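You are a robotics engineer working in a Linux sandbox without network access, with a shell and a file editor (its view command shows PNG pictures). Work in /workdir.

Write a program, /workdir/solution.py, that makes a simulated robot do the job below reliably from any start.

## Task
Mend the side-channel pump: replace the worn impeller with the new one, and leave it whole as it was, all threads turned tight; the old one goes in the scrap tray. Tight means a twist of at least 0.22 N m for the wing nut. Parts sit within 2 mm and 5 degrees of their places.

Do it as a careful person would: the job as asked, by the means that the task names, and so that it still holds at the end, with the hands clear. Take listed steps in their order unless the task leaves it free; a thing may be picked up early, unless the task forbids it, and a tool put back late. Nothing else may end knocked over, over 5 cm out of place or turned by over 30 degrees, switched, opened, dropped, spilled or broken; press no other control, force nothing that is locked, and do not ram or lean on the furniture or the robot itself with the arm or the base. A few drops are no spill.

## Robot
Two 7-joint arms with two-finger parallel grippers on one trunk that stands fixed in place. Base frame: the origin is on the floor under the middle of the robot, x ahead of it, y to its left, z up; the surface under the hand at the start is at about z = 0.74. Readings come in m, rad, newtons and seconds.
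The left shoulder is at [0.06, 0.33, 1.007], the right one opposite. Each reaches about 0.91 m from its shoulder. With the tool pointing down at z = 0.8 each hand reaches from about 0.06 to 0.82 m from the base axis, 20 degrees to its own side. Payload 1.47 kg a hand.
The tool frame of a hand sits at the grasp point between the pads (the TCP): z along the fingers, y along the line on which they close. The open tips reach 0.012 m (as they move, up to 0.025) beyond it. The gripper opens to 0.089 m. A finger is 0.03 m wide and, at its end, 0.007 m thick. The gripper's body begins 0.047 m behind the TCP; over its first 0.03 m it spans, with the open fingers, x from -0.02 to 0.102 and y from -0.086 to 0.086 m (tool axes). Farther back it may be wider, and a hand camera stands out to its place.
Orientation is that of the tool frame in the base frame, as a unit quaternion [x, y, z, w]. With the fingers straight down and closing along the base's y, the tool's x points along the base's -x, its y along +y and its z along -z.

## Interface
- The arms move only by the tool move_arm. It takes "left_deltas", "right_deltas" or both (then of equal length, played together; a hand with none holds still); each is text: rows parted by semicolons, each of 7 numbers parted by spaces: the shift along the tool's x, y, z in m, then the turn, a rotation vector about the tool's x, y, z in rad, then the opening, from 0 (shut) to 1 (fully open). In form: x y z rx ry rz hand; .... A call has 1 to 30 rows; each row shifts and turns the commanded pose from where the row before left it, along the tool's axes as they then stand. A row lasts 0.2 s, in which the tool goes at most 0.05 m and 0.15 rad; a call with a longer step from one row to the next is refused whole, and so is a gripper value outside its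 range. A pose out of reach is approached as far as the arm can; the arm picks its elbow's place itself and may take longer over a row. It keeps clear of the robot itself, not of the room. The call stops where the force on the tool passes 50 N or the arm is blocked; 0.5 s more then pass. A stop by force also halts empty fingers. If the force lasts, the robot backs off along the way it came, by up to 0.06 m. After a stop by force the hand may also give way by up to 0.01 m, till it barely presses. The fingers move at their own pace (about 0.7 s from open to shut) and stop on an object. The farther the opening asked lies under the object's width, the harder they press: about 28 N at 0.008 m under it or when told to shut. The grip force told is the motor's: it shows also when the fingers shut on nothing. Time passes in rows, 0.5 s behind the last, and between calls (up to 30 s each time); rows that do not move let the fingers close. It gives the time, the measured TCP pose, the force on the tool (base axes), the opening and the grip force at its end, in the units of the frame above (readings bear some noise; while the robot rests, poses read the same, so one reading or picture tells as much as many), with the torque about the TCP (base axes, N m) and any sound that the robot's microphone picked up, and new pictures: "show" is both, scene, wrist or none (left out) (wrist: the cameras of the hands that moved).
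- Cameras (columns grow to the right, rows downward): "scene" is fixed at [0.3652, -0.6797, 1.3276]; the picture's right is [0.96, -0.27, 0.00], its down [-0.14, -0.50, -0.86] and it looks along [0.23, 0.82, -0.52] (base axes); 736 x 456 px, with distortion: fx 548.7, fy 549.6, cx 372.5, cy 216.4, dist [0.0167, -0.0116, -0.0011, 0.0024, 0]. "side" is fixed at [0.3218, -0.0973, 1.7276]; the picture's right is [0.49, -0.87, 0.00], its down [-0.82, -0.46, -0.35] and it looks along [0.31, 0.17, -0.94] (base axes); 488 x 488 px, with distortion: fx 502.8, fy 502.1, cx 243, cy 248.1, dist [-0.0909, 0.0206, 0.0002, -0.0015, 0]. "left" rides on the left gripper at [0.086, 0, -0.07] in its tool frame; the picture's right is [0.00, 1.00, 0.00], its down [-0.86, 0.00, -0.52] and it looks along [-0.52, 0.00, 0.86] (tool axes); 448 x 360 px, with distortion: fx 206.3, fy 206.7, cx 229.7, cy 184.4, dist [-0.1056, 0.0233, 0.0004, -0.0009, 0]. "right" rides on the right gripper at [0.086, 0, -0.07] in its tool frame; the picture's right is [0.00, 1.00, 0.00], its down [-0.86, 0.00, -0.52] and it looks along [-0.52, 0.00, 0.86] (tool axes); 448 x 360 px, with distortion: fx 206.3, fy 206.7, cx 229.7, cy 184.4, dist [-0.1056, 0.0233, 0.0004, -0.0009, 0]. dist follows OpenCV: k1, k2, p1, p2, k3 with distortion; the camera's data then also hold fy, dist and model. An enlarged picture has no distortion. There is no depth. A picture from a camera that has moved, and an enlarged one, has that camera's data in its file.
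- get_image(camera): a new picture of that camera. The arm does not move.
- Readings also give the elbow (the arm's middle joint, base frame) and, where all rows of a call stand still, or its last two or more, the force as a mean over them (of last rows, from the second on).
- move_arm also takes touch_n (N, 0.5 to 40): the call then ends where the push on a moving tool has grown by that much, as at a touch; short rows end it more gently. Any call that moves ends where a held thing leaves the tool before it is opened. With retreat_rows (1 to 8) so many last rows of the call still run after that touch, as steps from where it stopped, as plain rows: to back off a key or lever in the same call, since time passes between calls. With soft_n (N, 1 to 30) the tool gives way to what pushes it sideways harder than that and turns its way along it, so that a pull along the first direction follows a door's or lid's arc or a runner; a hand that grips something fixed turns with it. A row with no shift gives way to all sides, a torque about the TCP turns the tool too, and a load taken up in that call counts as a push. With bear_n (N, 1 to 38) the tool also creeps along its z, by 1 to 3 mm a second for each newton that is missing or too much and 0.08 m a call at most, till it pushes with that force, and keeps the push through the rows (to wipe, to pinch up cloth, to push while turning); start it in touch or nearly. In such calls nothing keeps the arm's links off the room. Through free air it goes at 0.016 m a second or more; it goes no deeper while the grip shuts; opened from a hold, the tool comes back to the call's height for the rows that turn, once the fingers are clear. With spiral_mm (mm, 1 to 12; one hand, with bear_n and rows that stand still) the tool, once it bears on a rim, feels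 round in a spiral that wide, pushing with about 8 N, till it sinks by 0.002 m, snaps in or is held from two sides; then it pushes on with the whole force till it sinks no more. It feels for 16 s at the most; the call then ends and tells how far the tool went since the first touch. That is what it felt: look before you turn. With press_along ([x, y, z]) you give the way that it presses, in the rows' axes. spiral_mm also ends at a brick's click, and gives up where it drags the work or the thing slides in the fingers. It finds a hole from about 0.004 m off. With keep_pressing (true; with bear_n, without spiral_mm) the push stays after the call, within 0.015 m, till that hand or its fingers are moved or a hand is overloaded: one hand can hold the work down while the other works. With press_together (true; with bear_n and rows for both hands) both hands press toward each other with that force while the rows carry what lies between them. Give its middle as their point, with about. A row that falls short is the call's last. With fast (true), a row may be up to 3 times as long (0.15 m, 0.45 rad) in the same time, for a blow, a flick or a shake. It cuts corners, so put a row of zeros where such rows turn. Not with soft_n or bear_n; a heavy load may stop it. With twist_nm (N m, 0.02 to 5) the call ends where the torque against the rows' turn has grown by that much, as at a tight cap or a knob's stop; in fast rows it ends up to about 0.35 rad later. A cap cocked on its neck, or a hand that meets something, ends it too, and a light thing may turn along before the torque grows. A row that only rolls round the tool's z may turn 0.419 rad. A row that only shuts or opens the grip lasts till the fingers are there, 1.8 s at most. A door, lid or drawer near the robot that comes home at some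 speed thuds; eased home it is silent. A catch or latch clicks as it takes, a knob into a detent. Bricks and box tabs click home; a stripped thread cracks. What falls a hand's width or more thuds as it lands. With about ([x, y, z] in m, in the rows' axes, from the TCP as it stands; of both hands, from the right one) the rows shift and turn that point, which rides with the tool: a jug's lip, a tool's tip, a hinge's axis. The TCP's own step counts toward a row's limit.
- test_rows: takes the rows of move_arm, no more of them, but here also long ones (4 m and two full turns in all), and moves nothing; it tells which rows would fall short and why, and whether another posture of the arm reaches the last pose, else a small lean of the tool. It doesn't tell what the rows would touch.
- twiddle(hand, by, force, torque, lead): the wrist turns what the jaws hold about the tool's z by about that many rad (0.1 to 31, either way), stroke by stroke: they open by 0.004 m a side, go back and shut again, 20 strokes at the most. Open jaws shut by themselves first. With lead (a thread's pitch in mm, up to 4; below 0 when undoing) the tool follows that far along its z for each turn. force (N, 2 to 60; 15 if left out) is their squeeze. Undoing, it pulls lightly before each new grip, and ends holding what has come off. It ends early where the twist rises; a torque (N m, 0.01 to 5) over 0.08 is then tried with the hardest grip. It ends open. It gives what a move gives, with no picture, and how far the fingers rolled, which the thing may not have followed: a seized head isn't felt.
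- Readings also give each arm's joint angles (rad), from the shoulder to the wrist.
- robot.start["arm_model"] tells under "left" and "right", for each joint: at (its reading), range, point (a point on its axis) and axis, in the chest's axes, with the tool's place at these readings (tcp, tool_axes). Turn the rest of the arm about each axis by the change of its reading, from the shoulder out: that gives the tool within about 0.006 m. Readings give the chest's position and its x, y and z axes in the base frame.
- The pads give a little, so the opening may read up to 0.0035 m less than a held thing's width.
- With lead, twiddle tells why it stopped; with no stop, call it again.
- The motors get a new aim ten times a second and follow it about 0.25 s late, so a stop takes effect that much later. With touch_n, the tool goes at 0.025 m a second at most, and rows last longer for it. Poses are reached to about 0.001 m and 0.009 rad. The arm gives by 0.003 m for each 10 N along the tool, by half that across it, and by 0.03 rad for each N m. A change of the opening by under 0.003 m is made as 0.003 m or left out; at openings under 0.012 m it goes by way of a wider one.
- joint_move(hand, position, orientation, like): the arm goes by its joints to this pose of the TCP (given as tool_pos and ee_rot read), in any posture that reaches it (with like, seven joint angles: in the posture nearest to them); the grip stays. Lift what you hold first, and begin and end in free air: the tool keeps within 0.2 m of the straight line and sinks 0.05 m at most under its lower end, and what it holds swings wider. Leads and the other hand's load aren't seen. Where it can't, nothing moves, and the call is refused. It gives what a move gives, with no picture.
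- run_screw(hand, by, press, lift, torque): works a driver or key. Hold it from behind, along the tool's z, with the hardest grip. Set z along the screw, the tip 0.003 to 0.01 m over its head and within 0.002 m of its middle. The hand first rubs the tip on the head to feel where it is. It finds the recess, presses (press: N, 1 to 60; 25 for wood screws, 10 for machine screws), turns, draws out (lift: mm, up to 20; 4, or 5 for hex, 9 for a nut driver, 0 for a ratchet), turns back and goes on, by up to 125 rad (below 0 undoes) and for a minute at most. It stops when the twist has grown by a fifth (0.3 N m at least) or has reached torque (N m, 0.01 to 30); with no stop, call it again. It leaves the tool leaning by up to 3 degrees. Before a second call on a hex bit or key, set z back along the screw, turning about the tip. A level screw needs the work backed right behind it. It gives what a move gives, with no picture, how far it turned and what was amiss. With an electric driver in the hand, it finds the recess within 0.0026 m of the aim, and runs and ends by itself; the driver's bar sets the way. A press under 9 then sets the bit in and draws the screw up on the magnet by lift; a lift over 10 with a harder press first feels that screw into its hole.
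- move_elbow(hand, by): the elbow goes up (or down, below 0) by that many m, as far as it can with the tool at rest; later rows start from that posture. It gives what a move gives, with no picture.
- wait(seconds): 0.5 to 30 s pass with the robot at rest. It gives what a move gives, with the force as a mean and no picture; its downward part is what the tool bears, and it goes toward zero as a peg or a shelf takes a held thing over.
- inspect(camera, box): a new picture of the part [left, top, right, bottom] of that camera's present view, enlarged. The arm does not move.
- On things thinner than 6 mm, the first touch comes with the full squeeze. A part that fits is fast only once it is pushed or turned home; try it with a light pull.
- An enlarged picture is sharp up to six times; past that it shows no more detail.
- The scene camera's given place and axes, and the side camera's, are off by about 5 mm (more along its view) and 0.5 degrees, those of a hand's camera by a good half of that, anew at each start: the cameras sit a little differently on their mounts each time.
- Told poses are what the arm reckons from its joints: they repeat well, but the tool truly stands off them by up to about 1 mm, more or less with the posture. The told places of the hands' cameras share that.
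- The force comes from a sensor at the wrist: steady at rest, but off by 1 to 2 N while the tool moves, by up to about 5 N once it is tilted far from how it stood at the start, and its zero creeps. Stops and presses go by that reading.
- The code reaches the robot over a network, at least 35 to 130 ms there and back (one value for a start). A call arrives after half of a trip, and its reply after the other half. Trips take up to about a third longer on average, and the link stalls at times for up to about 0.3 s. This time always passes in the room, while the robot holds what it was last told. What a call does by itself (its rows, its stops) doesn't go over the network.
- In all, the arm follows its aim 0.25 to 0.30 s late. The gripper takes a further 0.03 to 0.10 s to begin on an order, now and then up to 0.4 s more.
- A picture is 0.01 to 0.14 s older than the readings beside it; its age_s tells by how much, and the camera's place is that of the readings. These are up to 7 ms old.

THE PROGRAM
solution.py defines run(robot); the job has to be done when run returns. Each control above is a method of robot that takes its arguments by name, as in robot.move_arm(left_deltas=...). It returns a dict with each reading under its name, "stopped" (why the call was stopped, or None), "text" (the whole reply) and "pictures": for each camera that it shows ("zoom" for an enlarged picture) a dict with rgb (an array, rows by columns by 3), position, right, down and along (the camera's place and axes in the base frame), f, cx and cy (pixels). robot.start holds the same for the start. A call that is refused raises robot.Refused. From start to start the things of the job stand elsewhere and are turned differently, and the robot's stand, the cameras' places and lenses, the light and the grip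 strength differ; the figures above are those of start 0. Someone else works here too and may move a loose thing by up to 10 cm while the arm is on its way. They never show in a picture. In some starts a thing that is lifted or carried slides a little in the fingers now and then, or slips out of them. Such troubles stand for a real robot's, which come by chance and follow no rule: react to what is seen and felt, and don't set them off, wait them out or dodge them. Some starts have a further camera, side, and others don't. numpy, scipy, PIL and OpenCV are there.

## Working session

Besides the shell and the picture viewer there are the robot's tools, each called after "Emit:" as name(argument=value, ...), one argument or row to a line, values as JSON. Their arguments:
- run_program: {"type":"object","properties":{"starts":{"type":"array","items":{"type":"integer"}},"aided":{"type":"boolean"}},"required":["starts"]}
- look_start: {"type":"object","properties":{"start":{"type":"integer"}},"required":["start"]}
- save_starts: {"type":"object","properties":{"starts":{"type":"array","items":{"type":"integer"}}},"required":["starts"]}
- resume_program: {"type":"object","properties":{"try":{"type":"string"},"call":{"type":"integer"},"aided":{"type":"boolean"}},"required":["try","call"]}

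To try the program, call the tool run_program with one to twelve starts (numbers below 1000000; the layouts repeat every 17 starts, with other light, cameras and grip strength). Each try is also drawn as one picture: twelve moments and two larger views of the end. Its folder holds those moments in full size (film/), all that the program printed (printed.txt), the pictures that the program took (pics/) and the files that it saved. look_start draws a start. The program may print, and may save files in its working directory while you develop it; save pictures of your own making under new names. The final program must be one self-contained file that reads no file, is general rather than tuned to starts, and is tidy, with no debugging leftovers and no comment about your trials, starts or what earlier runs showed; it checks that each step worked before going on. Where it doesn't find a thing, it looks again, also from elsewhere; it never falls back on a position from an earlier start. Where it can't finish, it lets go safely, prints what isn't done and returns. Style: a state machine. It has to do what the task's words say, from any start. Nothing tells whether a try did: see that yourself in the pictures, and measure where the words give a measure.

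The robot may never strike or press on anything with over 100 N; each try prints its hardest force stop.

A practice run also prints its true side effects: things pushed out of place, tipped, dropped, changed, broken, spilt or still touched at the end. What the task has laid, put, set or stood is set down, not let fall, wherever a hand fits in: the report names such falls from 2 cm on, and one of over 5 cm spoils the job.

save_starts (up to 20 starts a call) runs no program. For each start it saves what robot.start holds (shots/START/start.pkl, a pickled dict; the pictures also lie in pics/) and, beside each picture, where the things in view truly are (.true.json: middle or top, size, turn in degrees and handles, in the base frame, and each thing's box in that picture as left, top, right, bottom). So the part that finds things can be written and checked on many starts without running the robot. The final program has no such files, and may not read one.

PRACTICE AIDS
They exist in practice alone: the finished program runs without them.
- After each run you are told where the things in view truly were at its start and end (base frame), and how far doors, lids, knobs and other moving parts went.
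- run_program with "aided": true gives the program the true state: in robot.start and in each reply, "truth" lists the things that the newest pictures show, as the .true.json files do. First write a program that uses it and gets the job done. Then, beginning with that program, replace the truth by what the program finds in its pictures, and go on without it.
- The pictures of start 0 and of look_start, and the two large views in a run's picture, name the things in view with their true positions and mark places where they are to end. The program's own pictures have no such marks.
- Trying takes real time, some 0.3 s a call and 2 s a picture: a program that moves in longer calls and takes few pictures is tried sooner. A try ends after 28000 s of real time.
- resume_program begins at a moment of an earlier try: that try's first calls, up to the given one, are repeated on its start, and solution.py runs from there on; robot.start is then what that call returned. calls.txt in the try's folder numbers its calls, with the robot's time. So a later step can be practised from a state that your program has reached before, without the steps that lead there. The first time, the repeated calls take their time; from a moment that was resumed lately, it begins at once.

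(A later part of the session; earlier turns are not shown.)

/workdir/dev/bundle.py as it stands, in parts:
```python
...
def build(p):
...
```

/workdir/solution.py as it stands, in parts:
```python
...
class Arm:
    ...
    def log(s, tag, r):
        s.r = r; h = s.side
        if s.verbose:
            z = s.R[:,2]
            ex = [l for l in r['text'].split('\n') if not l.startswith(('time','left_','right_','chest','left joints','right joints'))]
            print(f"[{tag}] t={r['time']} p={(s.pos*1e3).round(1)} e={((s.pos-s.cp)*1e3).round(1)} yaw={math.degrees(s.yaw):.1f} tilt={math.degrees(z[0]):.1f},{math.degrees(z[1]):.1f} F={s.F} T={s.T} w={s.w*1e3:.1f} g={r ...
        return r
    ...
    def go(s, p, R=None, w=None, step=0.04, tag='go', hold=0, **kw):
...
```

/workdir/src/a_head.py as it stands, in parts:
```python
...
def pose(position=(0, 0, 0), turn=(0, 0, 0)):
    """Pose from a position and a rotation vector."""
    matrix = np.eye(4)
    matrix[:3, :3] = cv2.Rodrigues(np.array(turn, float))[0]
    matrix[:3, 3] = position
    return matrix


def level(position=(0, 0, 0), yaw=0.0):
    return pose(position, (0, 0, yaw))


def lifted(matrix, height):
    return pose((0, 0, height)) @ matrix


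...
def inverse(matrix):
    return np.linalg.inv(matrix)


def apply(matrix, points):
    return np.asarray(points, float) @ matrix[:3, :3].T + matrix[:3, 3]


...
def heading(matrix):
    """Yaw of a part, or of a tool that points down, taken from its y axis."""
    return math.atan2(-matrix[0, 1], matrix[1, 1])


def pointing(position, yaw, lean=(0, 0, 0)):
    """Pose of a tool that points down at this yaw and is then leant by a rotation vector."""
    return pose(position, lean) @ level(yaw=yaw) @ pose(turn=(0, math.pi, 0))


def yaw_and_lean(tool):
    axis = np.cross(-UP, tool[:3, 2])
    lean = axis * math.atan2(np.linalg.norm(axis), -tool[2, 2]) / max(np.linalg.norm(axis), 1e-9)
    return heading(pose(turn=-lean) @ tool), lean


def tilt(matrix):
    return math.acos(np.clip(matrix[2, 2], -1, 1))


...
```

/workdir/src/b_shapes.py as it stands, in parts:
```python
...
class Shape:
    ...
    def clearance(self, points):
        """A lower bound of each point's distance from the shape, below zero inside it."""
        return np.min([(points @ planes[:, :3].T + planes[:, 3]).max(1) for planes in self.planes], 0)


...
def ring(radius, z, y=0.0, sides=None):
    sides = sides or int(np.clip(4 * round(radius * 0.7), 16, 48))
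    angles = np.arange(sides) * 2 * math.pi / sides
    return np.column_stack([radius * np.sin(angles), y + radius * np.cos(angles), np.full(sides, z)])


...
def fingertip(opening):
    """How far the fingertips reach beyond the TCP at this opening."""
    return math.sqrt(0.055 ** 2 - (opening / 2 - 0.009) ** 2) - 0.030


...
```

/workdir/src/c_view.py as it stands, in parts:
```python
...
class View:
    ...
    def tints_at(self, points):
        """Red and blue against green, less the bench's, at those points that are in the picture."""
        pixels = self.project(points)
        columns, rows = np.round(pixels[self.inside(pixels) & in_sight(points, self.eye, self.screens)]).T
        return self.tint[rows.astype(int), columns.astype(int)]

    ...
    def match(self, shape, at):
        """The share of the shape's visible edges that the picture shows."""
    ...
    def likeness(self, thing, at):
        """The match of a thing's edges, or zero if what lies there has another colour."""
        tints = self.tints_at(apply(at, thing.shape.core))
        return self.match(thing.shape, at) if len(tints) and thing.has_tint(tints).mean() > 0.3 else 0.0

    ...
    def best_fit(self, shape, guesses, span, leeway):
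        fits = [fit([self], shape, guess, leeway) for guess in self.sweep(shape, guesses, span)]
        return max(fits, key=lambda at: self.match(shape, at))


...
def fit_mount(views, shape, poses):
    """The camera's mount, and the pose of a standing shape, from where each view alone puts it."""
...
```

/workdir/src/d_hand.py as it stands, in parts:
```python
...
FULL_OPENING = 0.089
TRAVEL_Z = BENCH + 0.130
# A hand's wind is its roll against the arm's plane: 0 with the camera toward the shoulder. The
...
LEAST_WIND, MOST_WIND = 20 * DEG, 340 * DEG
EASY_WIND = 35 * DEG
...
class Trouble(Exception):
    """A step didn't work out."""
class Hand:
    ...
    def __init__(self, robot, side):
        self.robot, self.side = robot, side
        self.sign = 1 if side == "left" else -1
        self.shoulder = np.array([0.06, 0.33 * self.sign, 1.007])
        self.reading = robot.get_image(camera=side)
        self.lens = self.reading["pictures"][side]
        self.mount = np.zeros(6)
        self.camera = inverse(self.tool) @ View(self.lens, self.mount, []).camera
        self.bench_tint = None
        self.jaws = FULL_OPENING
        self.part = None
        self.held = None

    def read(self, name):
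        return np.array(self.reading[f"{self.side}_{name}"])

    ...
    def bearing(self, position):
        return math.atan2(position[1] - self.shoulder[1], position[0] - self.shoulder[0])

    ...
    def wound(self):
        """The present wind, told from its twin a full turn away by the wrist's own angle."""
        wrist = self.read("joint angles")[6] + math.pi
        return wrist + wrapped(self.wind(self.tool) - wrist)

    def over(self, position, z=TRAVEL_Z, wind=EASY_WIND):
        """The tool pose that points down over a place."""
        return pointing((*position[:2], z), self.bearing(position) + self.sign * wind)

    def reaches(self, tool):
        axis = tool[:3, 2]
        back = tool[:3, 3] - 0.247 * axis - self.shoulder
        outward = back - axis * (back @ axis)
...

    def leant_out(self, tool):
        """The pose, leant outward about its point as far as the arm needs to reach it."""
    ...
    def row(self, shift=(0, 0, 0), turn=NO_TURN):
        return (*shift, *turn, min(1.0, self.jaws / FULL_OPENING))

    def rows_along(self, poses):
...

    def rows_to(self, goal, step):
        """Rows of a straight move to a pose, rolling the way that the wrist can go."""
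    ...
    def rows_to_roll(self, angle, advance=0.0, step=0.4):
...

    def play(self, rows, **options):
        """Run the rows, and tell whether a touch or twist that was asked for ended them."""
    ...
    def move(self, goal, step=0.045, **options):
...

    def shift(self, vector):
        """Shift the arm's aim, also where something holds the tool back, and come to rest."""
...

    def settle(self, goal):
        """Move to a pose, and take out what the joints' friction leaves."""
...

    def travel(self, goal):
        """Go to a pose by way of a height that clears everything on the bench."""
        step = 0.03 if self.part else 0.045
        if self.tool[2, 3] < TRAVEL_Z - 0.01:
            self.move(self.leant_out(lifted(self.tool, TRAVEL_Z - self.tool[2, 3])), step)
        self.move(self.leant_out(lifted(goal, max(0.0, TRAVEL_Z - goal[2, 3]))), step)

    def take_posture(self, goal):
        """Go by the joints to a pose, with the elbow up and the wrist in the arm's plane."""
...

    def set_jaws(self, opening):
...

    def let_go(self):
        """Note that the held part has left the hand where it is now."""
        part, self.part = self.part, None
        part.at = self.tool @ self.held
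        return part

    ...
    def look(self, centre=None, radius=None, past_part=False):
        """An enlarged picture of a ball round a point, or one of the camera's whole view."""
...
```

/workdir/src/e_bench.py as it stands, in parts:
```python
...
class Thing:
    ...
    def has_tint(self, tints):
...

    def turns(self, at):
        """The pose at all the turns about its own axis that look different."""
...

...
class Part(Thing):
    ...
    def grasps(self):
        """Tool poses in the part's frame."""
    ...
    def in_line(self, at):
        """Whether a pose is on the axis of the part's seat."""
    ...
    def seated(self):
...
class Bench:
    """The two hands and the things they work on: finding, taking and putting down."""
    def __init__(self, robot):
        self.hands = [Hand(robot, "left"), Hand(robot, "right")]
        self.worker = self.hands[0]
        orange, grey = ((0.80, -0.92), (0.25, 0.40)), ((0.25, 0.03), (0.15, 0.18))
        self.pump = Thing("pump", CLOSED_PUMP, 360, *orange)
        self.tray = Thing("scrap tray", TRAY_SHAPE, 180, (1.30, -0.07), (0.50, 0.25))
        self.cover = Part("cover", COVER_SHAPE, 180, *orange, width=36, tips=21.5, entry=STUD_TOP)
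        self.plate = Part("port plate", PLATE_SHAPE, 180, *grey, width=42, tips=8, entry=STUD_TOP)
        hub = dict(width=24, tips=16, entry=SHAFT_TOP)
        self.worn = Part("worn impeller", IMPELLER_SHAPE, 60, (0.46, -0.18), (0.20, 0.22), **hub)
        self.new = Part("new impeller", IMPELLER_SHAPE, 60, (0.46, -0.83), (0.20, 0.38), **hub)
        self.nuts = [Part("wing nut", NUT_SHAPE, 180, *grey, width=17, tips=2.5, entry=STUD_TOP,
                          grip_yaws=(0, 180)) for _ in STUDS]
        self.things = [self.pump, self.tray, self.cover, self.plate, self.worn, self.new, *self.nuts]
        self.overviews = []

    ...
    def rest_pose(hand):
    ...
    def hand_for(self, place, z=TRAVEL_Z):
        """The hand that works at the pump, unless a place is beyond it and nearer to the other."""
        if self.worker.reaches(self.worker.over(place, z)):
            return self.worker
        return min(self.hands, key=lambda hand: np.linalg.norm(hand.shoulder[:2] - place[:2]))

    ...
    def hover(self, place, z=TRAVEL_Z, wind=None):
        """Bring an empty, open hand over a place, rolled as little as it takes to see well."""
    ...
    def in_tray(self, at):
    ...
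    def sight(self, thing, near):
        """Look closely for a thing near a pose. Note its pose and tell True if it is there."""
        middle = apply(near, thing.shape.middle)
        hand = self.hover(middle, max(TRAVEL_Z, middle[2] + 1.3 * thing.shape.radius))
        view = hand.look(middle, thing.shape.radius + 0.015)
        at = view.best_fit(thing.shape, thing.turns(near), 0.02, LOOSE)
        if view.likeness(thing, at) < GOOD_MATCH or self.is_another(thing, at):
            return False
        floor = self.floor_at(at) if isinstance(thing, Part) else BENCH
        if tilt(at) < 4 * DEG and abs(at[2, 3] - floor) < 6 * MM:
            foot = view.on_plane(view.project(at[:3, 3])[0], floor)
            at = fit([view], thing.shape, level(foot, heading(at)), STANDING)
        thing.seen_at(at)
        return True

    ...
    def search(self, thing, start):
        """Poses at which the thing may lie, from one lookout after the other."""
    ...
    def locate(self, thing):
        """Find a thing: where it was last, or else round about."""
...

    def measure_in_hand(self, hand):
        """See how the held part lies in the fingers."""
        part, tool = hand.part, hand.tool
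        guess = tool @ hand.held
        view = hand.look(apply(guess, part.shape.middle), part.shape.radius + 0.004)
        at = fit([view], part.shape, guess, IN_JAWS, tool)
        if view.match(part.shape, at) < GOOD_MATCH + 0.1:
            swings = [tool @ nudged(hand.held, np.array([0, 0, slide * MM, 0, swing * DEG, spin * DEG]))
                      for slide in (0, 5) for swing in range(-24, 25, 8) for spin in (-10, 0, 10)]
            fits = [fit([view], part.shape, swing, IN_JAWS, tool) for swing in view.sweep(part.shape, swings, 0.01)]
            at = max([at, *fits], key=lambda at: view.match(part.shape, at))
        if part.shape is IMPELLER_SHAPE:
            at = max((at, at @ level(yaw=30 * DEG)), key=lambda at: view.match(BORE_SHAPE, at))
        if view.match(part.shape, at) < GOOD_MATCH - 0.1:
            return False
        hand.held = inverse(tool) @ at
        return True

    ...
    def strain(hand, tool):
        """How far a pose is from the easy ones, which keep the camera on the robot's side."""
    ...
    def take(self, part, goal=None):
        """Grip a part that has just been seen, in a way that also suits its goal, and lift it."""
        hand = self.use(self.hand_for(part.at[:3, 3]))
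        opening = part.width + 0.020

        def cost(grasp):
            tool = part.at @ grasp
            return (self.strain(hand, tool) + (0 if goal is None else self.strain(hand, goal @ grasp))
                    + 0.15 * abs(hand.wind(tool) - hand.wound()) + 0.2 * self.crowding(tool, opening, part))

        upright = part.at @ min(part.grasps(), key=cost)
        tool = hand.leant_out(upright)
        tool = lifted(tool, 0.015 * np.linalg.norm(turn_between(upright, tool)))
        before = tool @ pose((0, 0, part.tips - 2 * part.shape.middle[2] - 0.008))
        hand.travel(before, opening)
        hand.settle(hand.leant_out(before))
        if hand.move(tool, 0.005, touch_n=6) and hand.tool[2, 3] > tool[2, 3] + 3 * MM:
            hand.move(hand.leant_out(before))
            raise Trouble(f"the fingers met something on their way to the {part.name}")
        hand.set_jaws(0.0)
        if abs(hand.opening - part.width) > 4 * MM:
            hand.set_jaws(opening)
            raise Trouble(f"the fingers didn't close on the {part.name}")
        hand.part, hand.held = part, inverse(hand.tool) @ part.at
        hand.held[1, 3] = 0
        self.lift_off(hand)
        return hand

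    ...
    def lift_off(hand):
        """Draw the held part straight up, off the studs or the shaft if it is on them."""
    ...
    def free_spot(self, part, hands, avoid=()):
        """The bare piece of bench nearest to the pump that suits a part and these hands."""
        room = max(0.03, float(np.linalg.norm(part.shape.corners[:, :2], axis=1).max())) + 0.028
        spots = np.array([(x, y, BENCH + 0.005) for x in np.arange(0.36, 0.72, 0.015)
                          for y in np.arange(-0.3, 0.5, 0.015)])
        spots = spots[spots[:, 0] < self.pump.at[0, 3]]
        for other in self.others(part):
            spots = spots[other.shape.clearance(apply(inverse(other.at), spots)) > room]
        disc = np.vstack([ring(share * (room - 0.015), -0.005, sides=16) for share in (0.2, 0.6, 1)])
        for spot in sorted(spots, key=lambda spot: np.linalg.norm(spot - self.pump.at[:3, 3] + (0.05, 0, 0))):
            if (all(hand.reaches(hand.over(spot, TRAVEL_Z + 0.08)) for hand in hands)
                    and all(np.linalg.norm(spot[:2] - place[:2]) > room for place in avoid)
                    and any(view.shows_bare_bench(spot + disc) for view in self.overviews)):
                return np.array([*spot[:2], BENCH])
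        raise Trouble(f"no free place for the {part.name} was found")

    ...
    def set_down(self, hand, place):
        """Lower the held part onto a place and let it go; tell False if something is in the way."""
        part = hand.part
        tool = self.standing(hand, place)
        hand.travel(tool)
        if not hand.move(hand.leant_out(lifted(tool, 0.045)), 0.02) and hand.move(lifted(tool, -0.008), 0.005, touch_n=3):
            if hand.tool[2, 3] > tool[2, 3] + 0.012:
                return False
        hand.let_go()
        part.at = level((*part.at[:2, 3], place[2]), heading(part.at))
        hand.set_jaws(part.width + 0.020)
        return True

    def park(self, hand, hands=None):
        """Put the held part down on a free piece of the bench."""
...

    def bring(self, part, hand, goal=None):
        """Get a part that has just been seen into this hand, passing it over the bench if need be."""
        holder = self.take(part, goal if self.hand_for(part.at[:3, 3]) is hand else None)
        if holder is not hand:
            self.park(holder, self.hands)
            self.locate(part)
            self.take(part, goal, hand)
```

```bash
cd /workdir; python - <<'E'
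s=open('src/d_hand.py').read()
s=s.replace("TRAVEL_Z = BENCH + 0.130","TRAVEL_Z = BENCH + 0.137")
s=s.replace('''    def travel(self, goal):
        """Go to a pose by way of a height that clears everything on the bench."""
''','''    def travel(self, goal, jaws=None):
        """Go to a pose, or over it, at a height that clears everything on the bench."""
''')
s=s.replace('''        self.move(self.leant_out(lifted(goal, max(0.0, TRAVEL_Z - goal[2, 3]))), step)
''','''        self.jaws = jaws or self.jaws
        self.move(self.leant_out(lifted(goal, max(0.0, TRAVEL_Z - goal[2, 3]))), step)
''')
open('src/d_hand.py','w').write(s)
s=open('src/e_bench.py').read()
s=s.replace('''        self.worker = self.hands[0]
''','''        self.worker = self.chosen = self.hands[0]
''')
s=s.replace('''        """The hand that works at the pump, unless a place is beyond it and nearer to the other."""
        if self.worker.reaches(self.worker.over(place, z)):
            return self.worker
''','''        """The hand for a place: the worker at the pump, else the chosen one if it reaches, else the nearer."""
        if self.pump.at is not None and np.linalg.norm(self.pump.at[:2, 3] - place[:2]) < 0.1:
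            return self.worker
        if self.chosen.reaches(self.chosen.over(place, z)):
            return self.chosen
''')
s=s.replace('''        hand.settle(hand.leant_out(before))
        if hand.move(tool, 0.005''','''        hand.move(hand.leant_out(before), 0.03)
        if hand.move(tool, 0.005''')
a=s.index('    def bring(')
s=s[:a]+'''    def bring(self, part, hand, goal=None):
        """Get a part that has just been seen into this hand, passing it over the bench if need be."""
        self.chosen = hand
        holder = self.take(part, goal if self.hand_for(part.at[:3, 3]) is hand else None)
        if holder is not hand or hand.askew() > 5 * DEG:
            self.park(holder, [holder, hand])
            self.locate(part)
            if self.take(part, goal) is not hand:
                raise Trouble(f"the {part.name} lies beyond the {hand.side} hand")


'''
s=s.replace('''        if not hand.move(hand.leant_out(lifted(tool, 0.045)), 0.02) and hand.move(lifted(tool, -0.008), 0.005, touch_n=3):
            if hand.tool[2, 3] > tool[2, 3] + 0.012:
                return False
''','''        hand.move(hand.leant_out(lifted(tool, 0.042)), 0.02)
        hand.move(lifted(tool, -0.008), 0.005, touch_n=3)
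        if hand.tool[2, 3] > tool[2, 3] + 0.010:
            return False
''')
s=s.replace("disc = np.vstack([ring(share * (room - 0.015), -0.005, sides=16) for share in (0.2, 0.6, 1)])","disc = np.vstack([ring(share * (room - 0.005), -0.005, sides=16) for share in (0.2, 0.5, 0.75, 1)])")
open('src/e_bench.py','w').write(s)
s=open('src/d_hand.py').read()
s=s.replace('''    def let_go(self):''','''    def askew(self):
        """The angle between the held part's axis and the fingers."""
        return math.pi - tilt(self.held)

    def let_go(self):''')
open('src/d_hand.py','w').write(s)
E
cat > src/f_job.py <<'E'
# ---------------------------------------------------------------- the job

TIGHT = 0.38          # N m, well over the 0.22 N m that is asked
NUT_OPENING = 0.047   # lets the wings pass between the pads
HUB_GRIP, WING_GRIP = (2.5 * MM, 17 * MM), (13 * MM, 4 * MM)   # height of the tips, width in the jaws
UNDO, SCREW_ON = -1, 1
TRIES = 6


class State(enum.Enum):
    """The steps of the job, in their order."""
    SURVEY = "find the pump, the tray and the new impeller"
    CALIBRATE = "measure the pump and the hand's camera"
    UNDO_NUTS = "take the wing nuts off"
    LIFT_COVER = "take the cover off"
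    LIFT_PLATE = "take the port plate off"
    SCRAP_WORN = "put the worn impeller in the scrap tray"
    FIT_NEW = "put the new impeller on the shaft"
    FIT_PLATE = "put the port plate back"
    FIT_COVER = "put the cover back"
    RUN_NUTS_ON = "screw the wing nuts on"
    TIGHTEN = "tighten the wing nuts"
    DONE = "done"


class Repair:
    """The state machine. A state ends in the next one, or raises Trouble and is entered again;
    each one starts from what it sees, so that it picks up after a slip or a moved thing.
    """

    def __init__(self, robot):
        self.robot = robot
        self.bench = Bench(robot)
        self.nuts_left = []

    @property
    def hand(self):
        return self.bench.worker

    def run(self):
        state, troubles = State.SURVEY, 0
        while state is not State.DONE and troubles < TRIES:
            self.bench.chosen = self.hand
            try:
                following = getattr(self, state.name.lower())()
                if following is not state:
                    print(f"done: {state.value}")
                state, troubles = following, 0
            except (Trouble, self.robot.Refused) as trouble:
                print(f"trouble: {trouble}")
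                troubles += 1
                self.empty_hands()
        for hand in self.bench.hands:
            self.attempt(self.bench.rest, hand)
        if state is not State.DONE:
            steps = list(State)
            print("not done:", "; ".join(step.value for step in steps[steps.index(state):-1]))

    def attempt(self, action, *arguments):
        try:
            action(*arguments)
        except (Trouble, self.robot.Refused) as trouble:
            print(f"trouble: {trouble}")

    def empty_hands(self):
        """Put down what is held, and loosen the fingers."""
        for hand in self.bench.hands:
            if hand.part:
                self.attempt(self.bench.lift_off, hand)
            if hand.part:
                self.attempt(self.bench.park, hand)
            if hand.part:
                hand.let_go()
            if hand.jaws == 0:
                self.attempt(hand.set_jaws, max(NUT_OPENING, hand.opening + 0.015))

    def with_each_nut(self, action, state, following):
        """Deal with one more nut; go on to the following state after the last."""
        self.nuts_left = self.nuts_left or list(self.bench.nuts)
        action(self.nuts_left[0])
        self.nuts_left.pop(0)
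        return state if self.nuts_left else following

    # ---- the states

    def survey(self):
        bench = self.bench
        left, right = bench.hands
        self.attempt(right.take_posture, bench.rest_pose(right))
        left.take_posture(left.over((0.56, 0.10), BENCH + 0.23))
        for thing in (bench.pump, bench.new, bench.tray):
            thing.at = next(bench.search(thing, left.tool[:3, 3]), None)
        bench.locate(bench.pump)
        bench.worker = min(bench.hands, key=lambda hand: np.linalg.norm(hand.shoulder - bench.pump.at[:3, 3]))
        return State.CALIBRATE

    def calibrate(self):
        """Fit the camera's mount to pictures of the pump from all round, then place the seats."""
        bench, pump = self.bench, self.bench.pump
        middle = apply(pump.at, CLOSED_PUMP.middle)
        self.hand.mount, views, poses = np.zeros(6), [], []
        for rise, wind in ((0.07, 35), (0, 35), (0, 125), (0, 215), (0.07, 215), (0, 305)):
            view = bench.hover(middle, TRAVEL_Z + rise, wind * DEG).look(middle, 0.075)
            at = view.best_fit(CLOSED_PUMP, [pump.at], 0.015, STANDING)
            views.append(view)
            poses.append(at)
        mount, at = fit_mount(views, CLOSED_PUMP, poses)
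        if min(view.match(CLOSED_PUMP, at) for view in views) < GOOD_MATCH:
            bench.locate(pump)
            raise Trouble("the pictures of the pump don't agree")
        self.hand.mount = mount
        pump.at, pump.shape = level((*at[:2, 3], BENCH), heading(at)), OPEN_PUMP
        for part, z in ((bench.cover, COVER_Z), (bench.plate, PLATE_Z), (bench.worn, IMPELLER_Z)):
            part.at = part.seat = lifted(pump.at, z * MM)
        for nut, y in zip(bench.nuts, STUDS):
            nut.at = pump.at @ level((0, y * MM, NUT_Z * MM))
        return State.UNDO_NUTS

    def undo_nuts(self):
        return self.with_each_nut(self.take_nut_off, State.UNDO_NUTS, State.LIFT_COVER)

    def lift_cover(self):
        self.put_aside(self.bench.cover)
        return State.LIFT_PLATE

    def lift_plate(self):
        self.put_aside(self.bench.plate)
        return State.SCRAP_WORN

    def scrap_worn(self):
        bench, worn, tray = self.bench, self.bench.worn, self.bench.tray
        if tray.at is None:
            bench.locate(tray)
        hand = bench.chosen = bench.hand_for(tray.at[:3, 3])
        bench.locate(worn)
        if not bench.in_tray(worn.at):
            bench.bring(worn, hand)
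            self.lay_in_tray(hand)
            bench.locate(worn)
        if not bench.in_tray(worn.at):
            raise Trouble("the worn impeller isn't in the tray")
        return State.FIT_NEW

    def fit_new(self):
        if self.bench.new.seat is None:
            self.measure_shaft()
        self.put_in(self.bench.new)
        return State.FIT_PLATE

    def fit_plate(self):
        self.put_in(self.bench.plate)
        return State.FIT_COVER

    def fit_cover(self):
        self.put_in(self.bench.cover)
        return State.RUN_NUTS_ON

    def run_nuts_on(self):
        return self.with_each_nut(self.run_nut_on, State.RUN_NUTS_ON, State.TIGHTEN)

    def tighten(self):
        return self.with_each_nut(self.tighten_nut, State.TIGHTEN, State.DONE)

    # ---- cover, plate and impellers

    def stands_aside(self, part):
        """Whether a part stands on the bench, well clear of the pump."""
        feet = apply(inverse(self.bench.pump.at) @ part.at, part.shape.corners)
        return tilt(part.at) < 4 * DEG and OPEN_PUMP.clearance(feet).min() > 0.01

    def put_aside(self, part):
        self.bench.locate(part)
        if not self.stands_aside(part):
            self.bench.park(self.bench.take(part), [self.hand])

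    def lay_in_tray(self, hand):
        """Look at the tray past the held part, and set that down in its middle."""
        bench, tray = self.bench, self.bench.tray
        middle = apply(tray.at, TRAY_SHAPE.middle)
        hand.travel(hand.over(middle, BENCH + 0.17, np.clip(hand.wound(), EASY_WIND, 2 * math.pi - EASY_WIND)))
        view = hand.look(middle, 0.19, past_part=True)
        guesses = [pose((x, y, 0)) @ at for at in tray.turns(tray.at) for x in (-0.06, 0, 0.06) for y in (-0.06, 0, 0.06)]
        at = view.best_fit(TRAY_SHAPE, guesses, 0.04, STANDING)
        tray.at = at if view.likeness(tray, at) > GOOD_MATCH - 0.1 else None
        if tray.at is None or not bench.set_down(hand, tray.at[:3, 3] + 4 * MM * UP):
            tray.at = None
            raise Trouble("the tray isn't where it was")

    def measure_shaft(self):
        """See that the housing is empty, and which way the shaft's flats stand."""
        bench, pump = self.bench, self.bench.pump
        top = apply(pump.at, SHAFT_SHAPE.middle)
        view = bench.hover(top).look(top, 0.02)
        at = view.best_fit(SHAFT_SHAPE, bench.new.turns(pump.at), 0.003, STANDING)
        if view.match(SHAFT_SHAPE, at) < GOOD_MATCH:
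            raise Trouble("the bare shaft isn't seen")
        bench.new.seat = level(pump.at[:3, 3] + IMPELLER_Z * MM * UP, heading(at))

    def put_in(self, part):
        bench = self.bench
        bench.locate(part)
        if not part.seated():
            bench.bring(part, self.hand, None if part is bench.new else part.seat)
            self.insert(part)
            bench.locate(part)
        if not part.seated():
            raise Trouble(f"the {part.name} doesn't sit in its place")

    def line_up(self, seat, height):
        """Hold the part on a seat's axis, its foot at this height."""
        hand = self.hand
        hand.settle(lifted(seat, height - seat[2, 3]) @ inverse(hand.held))

    def check_hold(self):
        if not self.bench.measure_in_hand(self.hand) or self.hand.askew() > 7 * DEG:
            raise Trouble(f"the {self.hand.part.name} lies badly in the fingers")

    def insert(self, part):
        """Lower the held part over the studs or the shaft onto its seat, and let it go."""
        hand = self.hand

        def nearest_seat():
            if part is not self.bench.new:
                return part.seat
            return min((part.seat @ level(yaw=k * part.period) for k in range(6)),
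                       key=lambda seat: self.bench.strain(hand, seat @ inverse(hand.held))
                       + 0.3 * abs(hand.wind(seat @ inverse(hand.held)) - hand.wound()))

        hand.travel(nearest_seat() @ inverse(hand.held))
        for feel_round in (False, False, True):
            self.check_hold()
            self.line_up(nearest_seat(), part.entry + 3 * MM)
            if self.lower(part, feel_round):
                hand.let_go()
                hand.set_jaws(part.width + 0.020)
                part.at = part.seat
                return
            self.bench.lift_off(hand)
        raise Trouble(f"the {part.name} doesn't go in")

    def lower(self, part, feel_round):
        """Go down, giving way to sideways pushes; tell whether the part came to its seat."""
        hand = self.hand

        def gap():
            return (hand.tool @ hand.held)[2, 3] - part.seat[2, 3]

        unloaded = hand.force
        for push in (6, 9, 12):
            hand.move(lifted(hand.tool, -gap() - 4 * MM), 0.003, touch_n=push)
            if gap() < 1.5 * MM:
                return True
            hand.shift(np.zeros(3))
            hand.shift(np.array([*np.clip(0.25 * MM * (hand.force - unloaded)[:2], -MM, MM), 0]))
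        if feel_round:
            hand.play([hand.row()] * 3, bear_n=10, spiral_mm=3)
        return gap() < 1.5 * MM

    # ---- the wing nuts

    def see_on_stud(self, nut):
        """Look for a nut on its stud, and tell whether it is there. The first look places the stud."""
        if nut.seat is not None and not nut.in_line(nut.at):
            return False
        middle = apply(nut.at, NUT_SHAPE.middle)
        view = self.bench.hover(middle).look(middle, 0.028)
        if nut.seat is None:
            at = view.best_fit(NUT_SHAPE, nut.turns(nut.at), 0.004, STANDING)
        else:
            seen = view.best_fit(NUT_SHAPE, nut.turns(nut.at), 0.008, LOOSE)
            at = fit([view], NUT_SHAPE, level((*nut.seat[:2, 3], seen[2, 3]), heading(seen)), ON_STUD)
        if view.match(NUT_SHAPE, at) < GOOD_MATCH + 0.1:
            return False
        nut.at = level(at[:3, 3], heading(at))
        if nut.seat is None:
            nut.seat = nut.at
        return True

    def wind_left(self, wind, way):
        """How far the wrist can still roll from this wind, the given way."""
        return wind - LEAST_WIND if way * self.hand.sign > 0 else MOST_WIND - wind

    def reach_for(self, nut, grip, way):
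        """Bring the open fingers round a nut on its stud, rolled back for a long stroke.
        Returns the rows that take out the last error and shut them.
        """
        hand = self.hand
        tools = [nut.at @ pointing((0, 0, grip[0] + fingertip(grip[1])), yaw) for yaw in (0, math.pi)]
        tool = max(tools, key=lambda tool: self.wind_left(hand.wind(tool), way)
                   if LEAST_WIND - 2 * DEG < hand.wind(tool) < MOST_WIND + 2 * DEG else 0)
        hand.jaws = NUT_OPENING
        hand.play([hand.row()] + hand.rows_to_roll(hand.sign * (hand.wound() - hand.wind(tool))))
        if np.linalg.norm(hand.tool[:3, 3] - tool[:3, 3]) > 0.015:
            hand.move(tool, 0.015)
        rows = hand.rows_to(tool, 0.015)
        hand.jaws = 0.0
        return rows + [hand.row()], hand.wind(tool)

    def note_turn(self, nut, angle):
        """Follow a turn of the nut in the fingers, which is positive when it is screwed on."""
        z = max(nut.seat[2, 3], nut.at[2, 3] - PITCH * angle / (2 * math.pi))
        nut.at = level((*nut.seat[:2, 3], z), heading(self.hand.tool))

    def check_grip(self, grip):
        if abs(self.hand.opening - grip[1]) > 4 * MM:
            raise Trouble("the fingers didn't close on the wing nut")

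    def stroke(self, nut, grip, way, **options):
        """Turn a nut as far as the wrist goes, and keep hold; tell whether a twist ended it."""
        hand = self.hand
        rows, wind = self.reach_for(nut, grip, way)
        angle = way * self.wind_left(wind, way)
        stopped = hand.play(rows + hand.rows_to_roll(angle, PITCH * angle / (2 * math.pi)), **options)
        self.check_grip(grip)
        self.note_turn(nut, hand.sign * (wind - hand.wound()))
        return stopped

    def comes_off(self):
        """Pull lightly at the nut in the fingers. If the thread holds it, ease off again."""
        hand = self.hand
        height, force = hand.tool[2, 3], hand.force[2]
        hand.shift(4 * MM * UP)
        if hand.tool[2, 3] > height + 1.5 * MM and hand.force[2] > force - 2.5:
            return True
        hand.play([hand.row((0, 0, 4 * MM))])
        return False

    def take_nut_off(self, nut):
        hand = self.hand
        if not self.see_on_stud(nut):
            if nut.seat is None:
                raise Trouble("a wing nut isn't seen on its stud")
            self.bench.locate(nut)
        if not nut.in_line(nut.at):
            return self.put_aside(nut)
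        if nut.seated():
            self.stroke(nut, WING_GRIP, UNDO)
        for _ in range(20):
            self.stroke(nut, HUB_GRIP, UNDO)
            if nut.at[2, 3] > nut.entry - 2 * MM and self.comes_off():
                hand.part, hand.held = nut, inverse(nut.grasps()[0])
                return self.bench.park(hand)
        raise Trouble("a wing nut doesn't come off")

    def start_thread(self, nut):
        """Set the held nut on its stud and turn it until a light pull shows that the thread took."""
        hand = self.hand
        wind = LEAST_WIND + 200 * DEG if hand.sign > 0 else MOST_WIND - 200 * DEG
        hand.travel(hand.over(nut.seat[:3, 3], wind=wind))
        for dx, dy in ((0, 0), (0, 0), (1, 0), (-1, 0), (0, 1), (0, -1)):
            self.check_hold()
            place = nut.seat[:3, 3] + (dx * MM, dy * MM, 0)
            self.line_up(level(place, hand.bearing(place) + hand.sign * wind), nut.entry + 3 * MM)
            hand.move(lifted(hand.tool, -8 * MM), 0.0015, touch_n=3)
            foot = hand.tool @ hand.held
            turning = [level((0, 0, -PITCH * angle / (2 * math.pi)), -angle) for angle in np.linspace(0, 200 * DEG, 26)]
            hand.play([hand.row((0, 0, 1.2 * MM))]
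                      + hand.rows_along([foot @ turn @ inverse(hand.held) for turn in turning]), twist_nm=0.25)
            if not self.comes_off():
                hand.let_go()
                nut.at = level((*nut.seat[:2, 3], nut.at[2, 3]), heading(nut.at))
                return
        raise Trouble("a wing nut's thread doesn't take")

    def run_nut_on(self, nut):
        """Screw a nut down until it bears on the cover."""
        if not (self.see_on_stud(nut) and nut.at[2, 3] < nut.entry - 2.5 * MM):
            self.bench.locate(nut)
            self.bench.bring(nut, self.hand)
            self.start_thread(nut)
        for _ in range(16):
            if self.stroke(nut, HUB_GRIP, SCREW_ON, twist_nm=0.15) and nut.at[2, 3] < nut.seat[2, 3] + 2 * MM:
                break
        self.hand.set_jaws(NUT_OPENING)
        if not (self.see_on_stud(nut) and nut.at[2, 3] < nut.seat[2, 3] + 0.9 * MM):
            raise Trouble("a wing nut isn't down on the cover")

    def tighten_nut(self, nut):
        """Turn a nut by its wings, in ever smaller steps, until the wrist feels it tight."""
        hand = self.hand
        hand.travel(hand.over(nut.at[:3, 3], wind=np.clip(hand.wound(), LEAST_WIND, MOST_WIND)))
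        for _ in range(4):
            rows, wind = self.reach_for(nut, WING_GRIP, SCREW_ON)
            unloaded = hand.twist(1)
            hand.play(rows)
            self.check_grip(WING_GRIP)
            twist = 0.0
            while twist < TIGHT and self.wind_left(hand.wound(), SCREW_ON) > 15 * DEG:
                hand.play(hand.rows_to_roll(max(3 * DEG, min(20 * DEG, (TIGHT - twist) * 60 * DEG)), step=0.08))
                twist = hand.twist(2) - unloaded
                if twist > TIGHT - 0.08:
                    twist = hand.twist(8) - unloaded
            self.note_turn(nut, hand.sign * (wind - hand.wound()))
            hand.set_jaws(NUT_OPENING)
            if twist >= TIGHT:
                print(f"a wing nut is tight at {twist:.2f} N m")
                return
        raise Trouble("a wing nut doesn't get tight")


def run(robot):
    Repair(robot).run()
E
cat > dev/tail.py <<'E'


# ================= dev logging
import pickle, os, time as _time, inspect as _insp
np.set_printoptions(precision=2, suppress=True, linewidth=200)
DEV = dict(n=0, views=0, t0=_time.time(), truth={})
def _fmt(at): return 'None' if at is None else f'{(at[:3,3]*1e3).round(1)} y{heading(at)/DEG:.1f} t{tilt(at)/DEG:.1f}'
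def _who(): return '<'.join(f.function for f in _insp.stack()[2:5])
class _Robot:
    def __init__(s, r): s.r = r; s.Refused = r.Refused; s.start = r.start
    def __getattr__(s, name):
        f = getattr(s.r, name)
        def call(**kw):
            DEV['n'] += 1; out = f(**kw); DEV['last'] = out; DEV['time'] = out.get('time', DEV.get('time'))
            if 'truth' in out and name == 'inspect': DEV['truth'] = out['truth']
            if name == 'inspect': DEV['pic'] = out['pictures']['zoom']
            extra = [l for l in out['text'].split('\n') if not l.startswith(('time','left_','right_','chest','left joints','right joints','zoom'))]
            if extra and name != 'inspect': print('      !', DEV['n'], name, [e[:150] for e in extra])
            return out
        return call
def _wrap(cls, name, after):
    old = getattr(cls, name)
    def new(self, *a, **k):
        r = old(self, *a, **k); after(self, r, *a, **k); return r
    setattr(cls, name, new)
def _play(h, r, rows, **k):
    t = h.tool; y, lean = yaw_and_lean(t)
    print(f"    #{DEV['n']} {DEV['time']} {h.side[0]} {_who()} n{len(rows)} p{(t[:3,3]*1e3).round(1)} u{h.wound()/DEG:.1f} l{np.linalg.norm(lean)/DEG:.1f} F{h.force} Tz{h.read('wrist_torque')[2]} w{h.opening*1e3:.1f}", 'STOP' if r else '')
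_wrap(Hand, 'play', _play)
def _look(h, v, *a, **k):
    DEV['views'] += 1; v.id = DEV['views']; p = dict(DEV['pic']); t = h.tool
    p.update(tcp=t[:3,3], R=t[:3,:3], w=h.opening, mount=h.mount, bench=h.bench_tint, truth=DEV['truth'] or None)
    pickle.dump(p, open(f'v{v.id:03d}.pkl', 'wb')); print(f"   view {v.id} #{DEV['n']} {h.side} {_who()} j{h.read('joint angles')}")
_wrap(Hand, 'look', _look)
_names = {id(v): k for k, v in list(globals().items()) if isinstance(v, Shape)}
def _match(v, r, shape, at):
    if _insp.stack()[2].function not in ('<lambda>', 'likeness'): print(f"     match v{getattr(v,'id',0)} {_names.get(id(shape))} {_fmt(at)} = {r:.2f}")
_wrap(View, 'match', _match)
def _like(v, r, thing, at):
    t = v.tints_at(apply(at, thing.shape.core))
    tr = [(x['centre'], x['yaw'], x['tilt']) for x in (DEV['truth'] or []) if 'centre' in x and thing.name in x['name']]
    print(f"     like v{v.id} {thing.name} {_fmt(at)} = {r:.2f} (m {v.match(thing.shape, at):.2f} share {thing.has_tint(t).mean() if len(t) else 0:.2f} tint {np.median(t,0) if len(t) else 0})", tr or '')
_wrap(View, 'likeness', _like)
def _inhand(b, r, hand): print('     IN HAND', r, hand.part.name, (hand.held[:3,3]*1e3).round(2), 'askew %.1f' % (hand.askew()/DEG))
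_wrap(Bench, 'measure_in_hand', _inhand)
def _cal(s, r): print('   MOUNT', s.hand.mount*1e3, _fmt(s.bench.pump.at))
_wrap(Repair, 'calibrate', _cal)
def _tw(h, r, n): print(f'     twist {n} {r:.3f}')
_wrap(Hand, 'twist', _tw)
def _snap(rep, tag):
    b = rep.bench
    st = dict(things=[(t.at, getattr(t, 'seat', None)) for t in b.things], hands=[(h.mount, h.bench_tint) for h in b.hands], worker=b.hands.index(b.worker), nuts=[b.nuts.index(n) for n in rep.nuts_left], overviews=[(v.rgb, v.told, v.focal, v.centre, v.camera, v.tint, v.screens[0][1]) for v in b.overviews[:3]])
    pickle.dump(st, open(f"state_{DEV['n']:04d}_{tag}.pkl", 'wb'))
for _s in list(State)[:-1]:
    def _mk(name):
        old = getattr(Repair, name)
        def new(self):
            print(f"== {name} call {DEV['n']} t={DEV.get('time')} real {_time.time()-DEV['t0']:.0f}"); _snap(self, name); return old(self)
        setattr(Repair, name, new)
    _mk(_s.name.lower())
def run(robot):
    Repair(_Robot(robot)).run(); print('END', DEV['n'], DEV['time'], 'real', round(_time.time()-DEV['t0']))
E
cat > build.sh <<'E'
#!/bin/bash
# ./build.sh [extra dev files...]
cd /workdir; cat src/[a-z]_*.py "$@" > solution.py; python -m py_compile solution.py && wc -l solution.py
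E
chmod +x build.sh; ./build.sh dev/tail.py; python -m pyflakes solution.py 2>/dev/null; python -c "
import time;t=time.time();import solution;print(time.time()-t)"
```

```text
1403 solution.py
1.904165267944336
```

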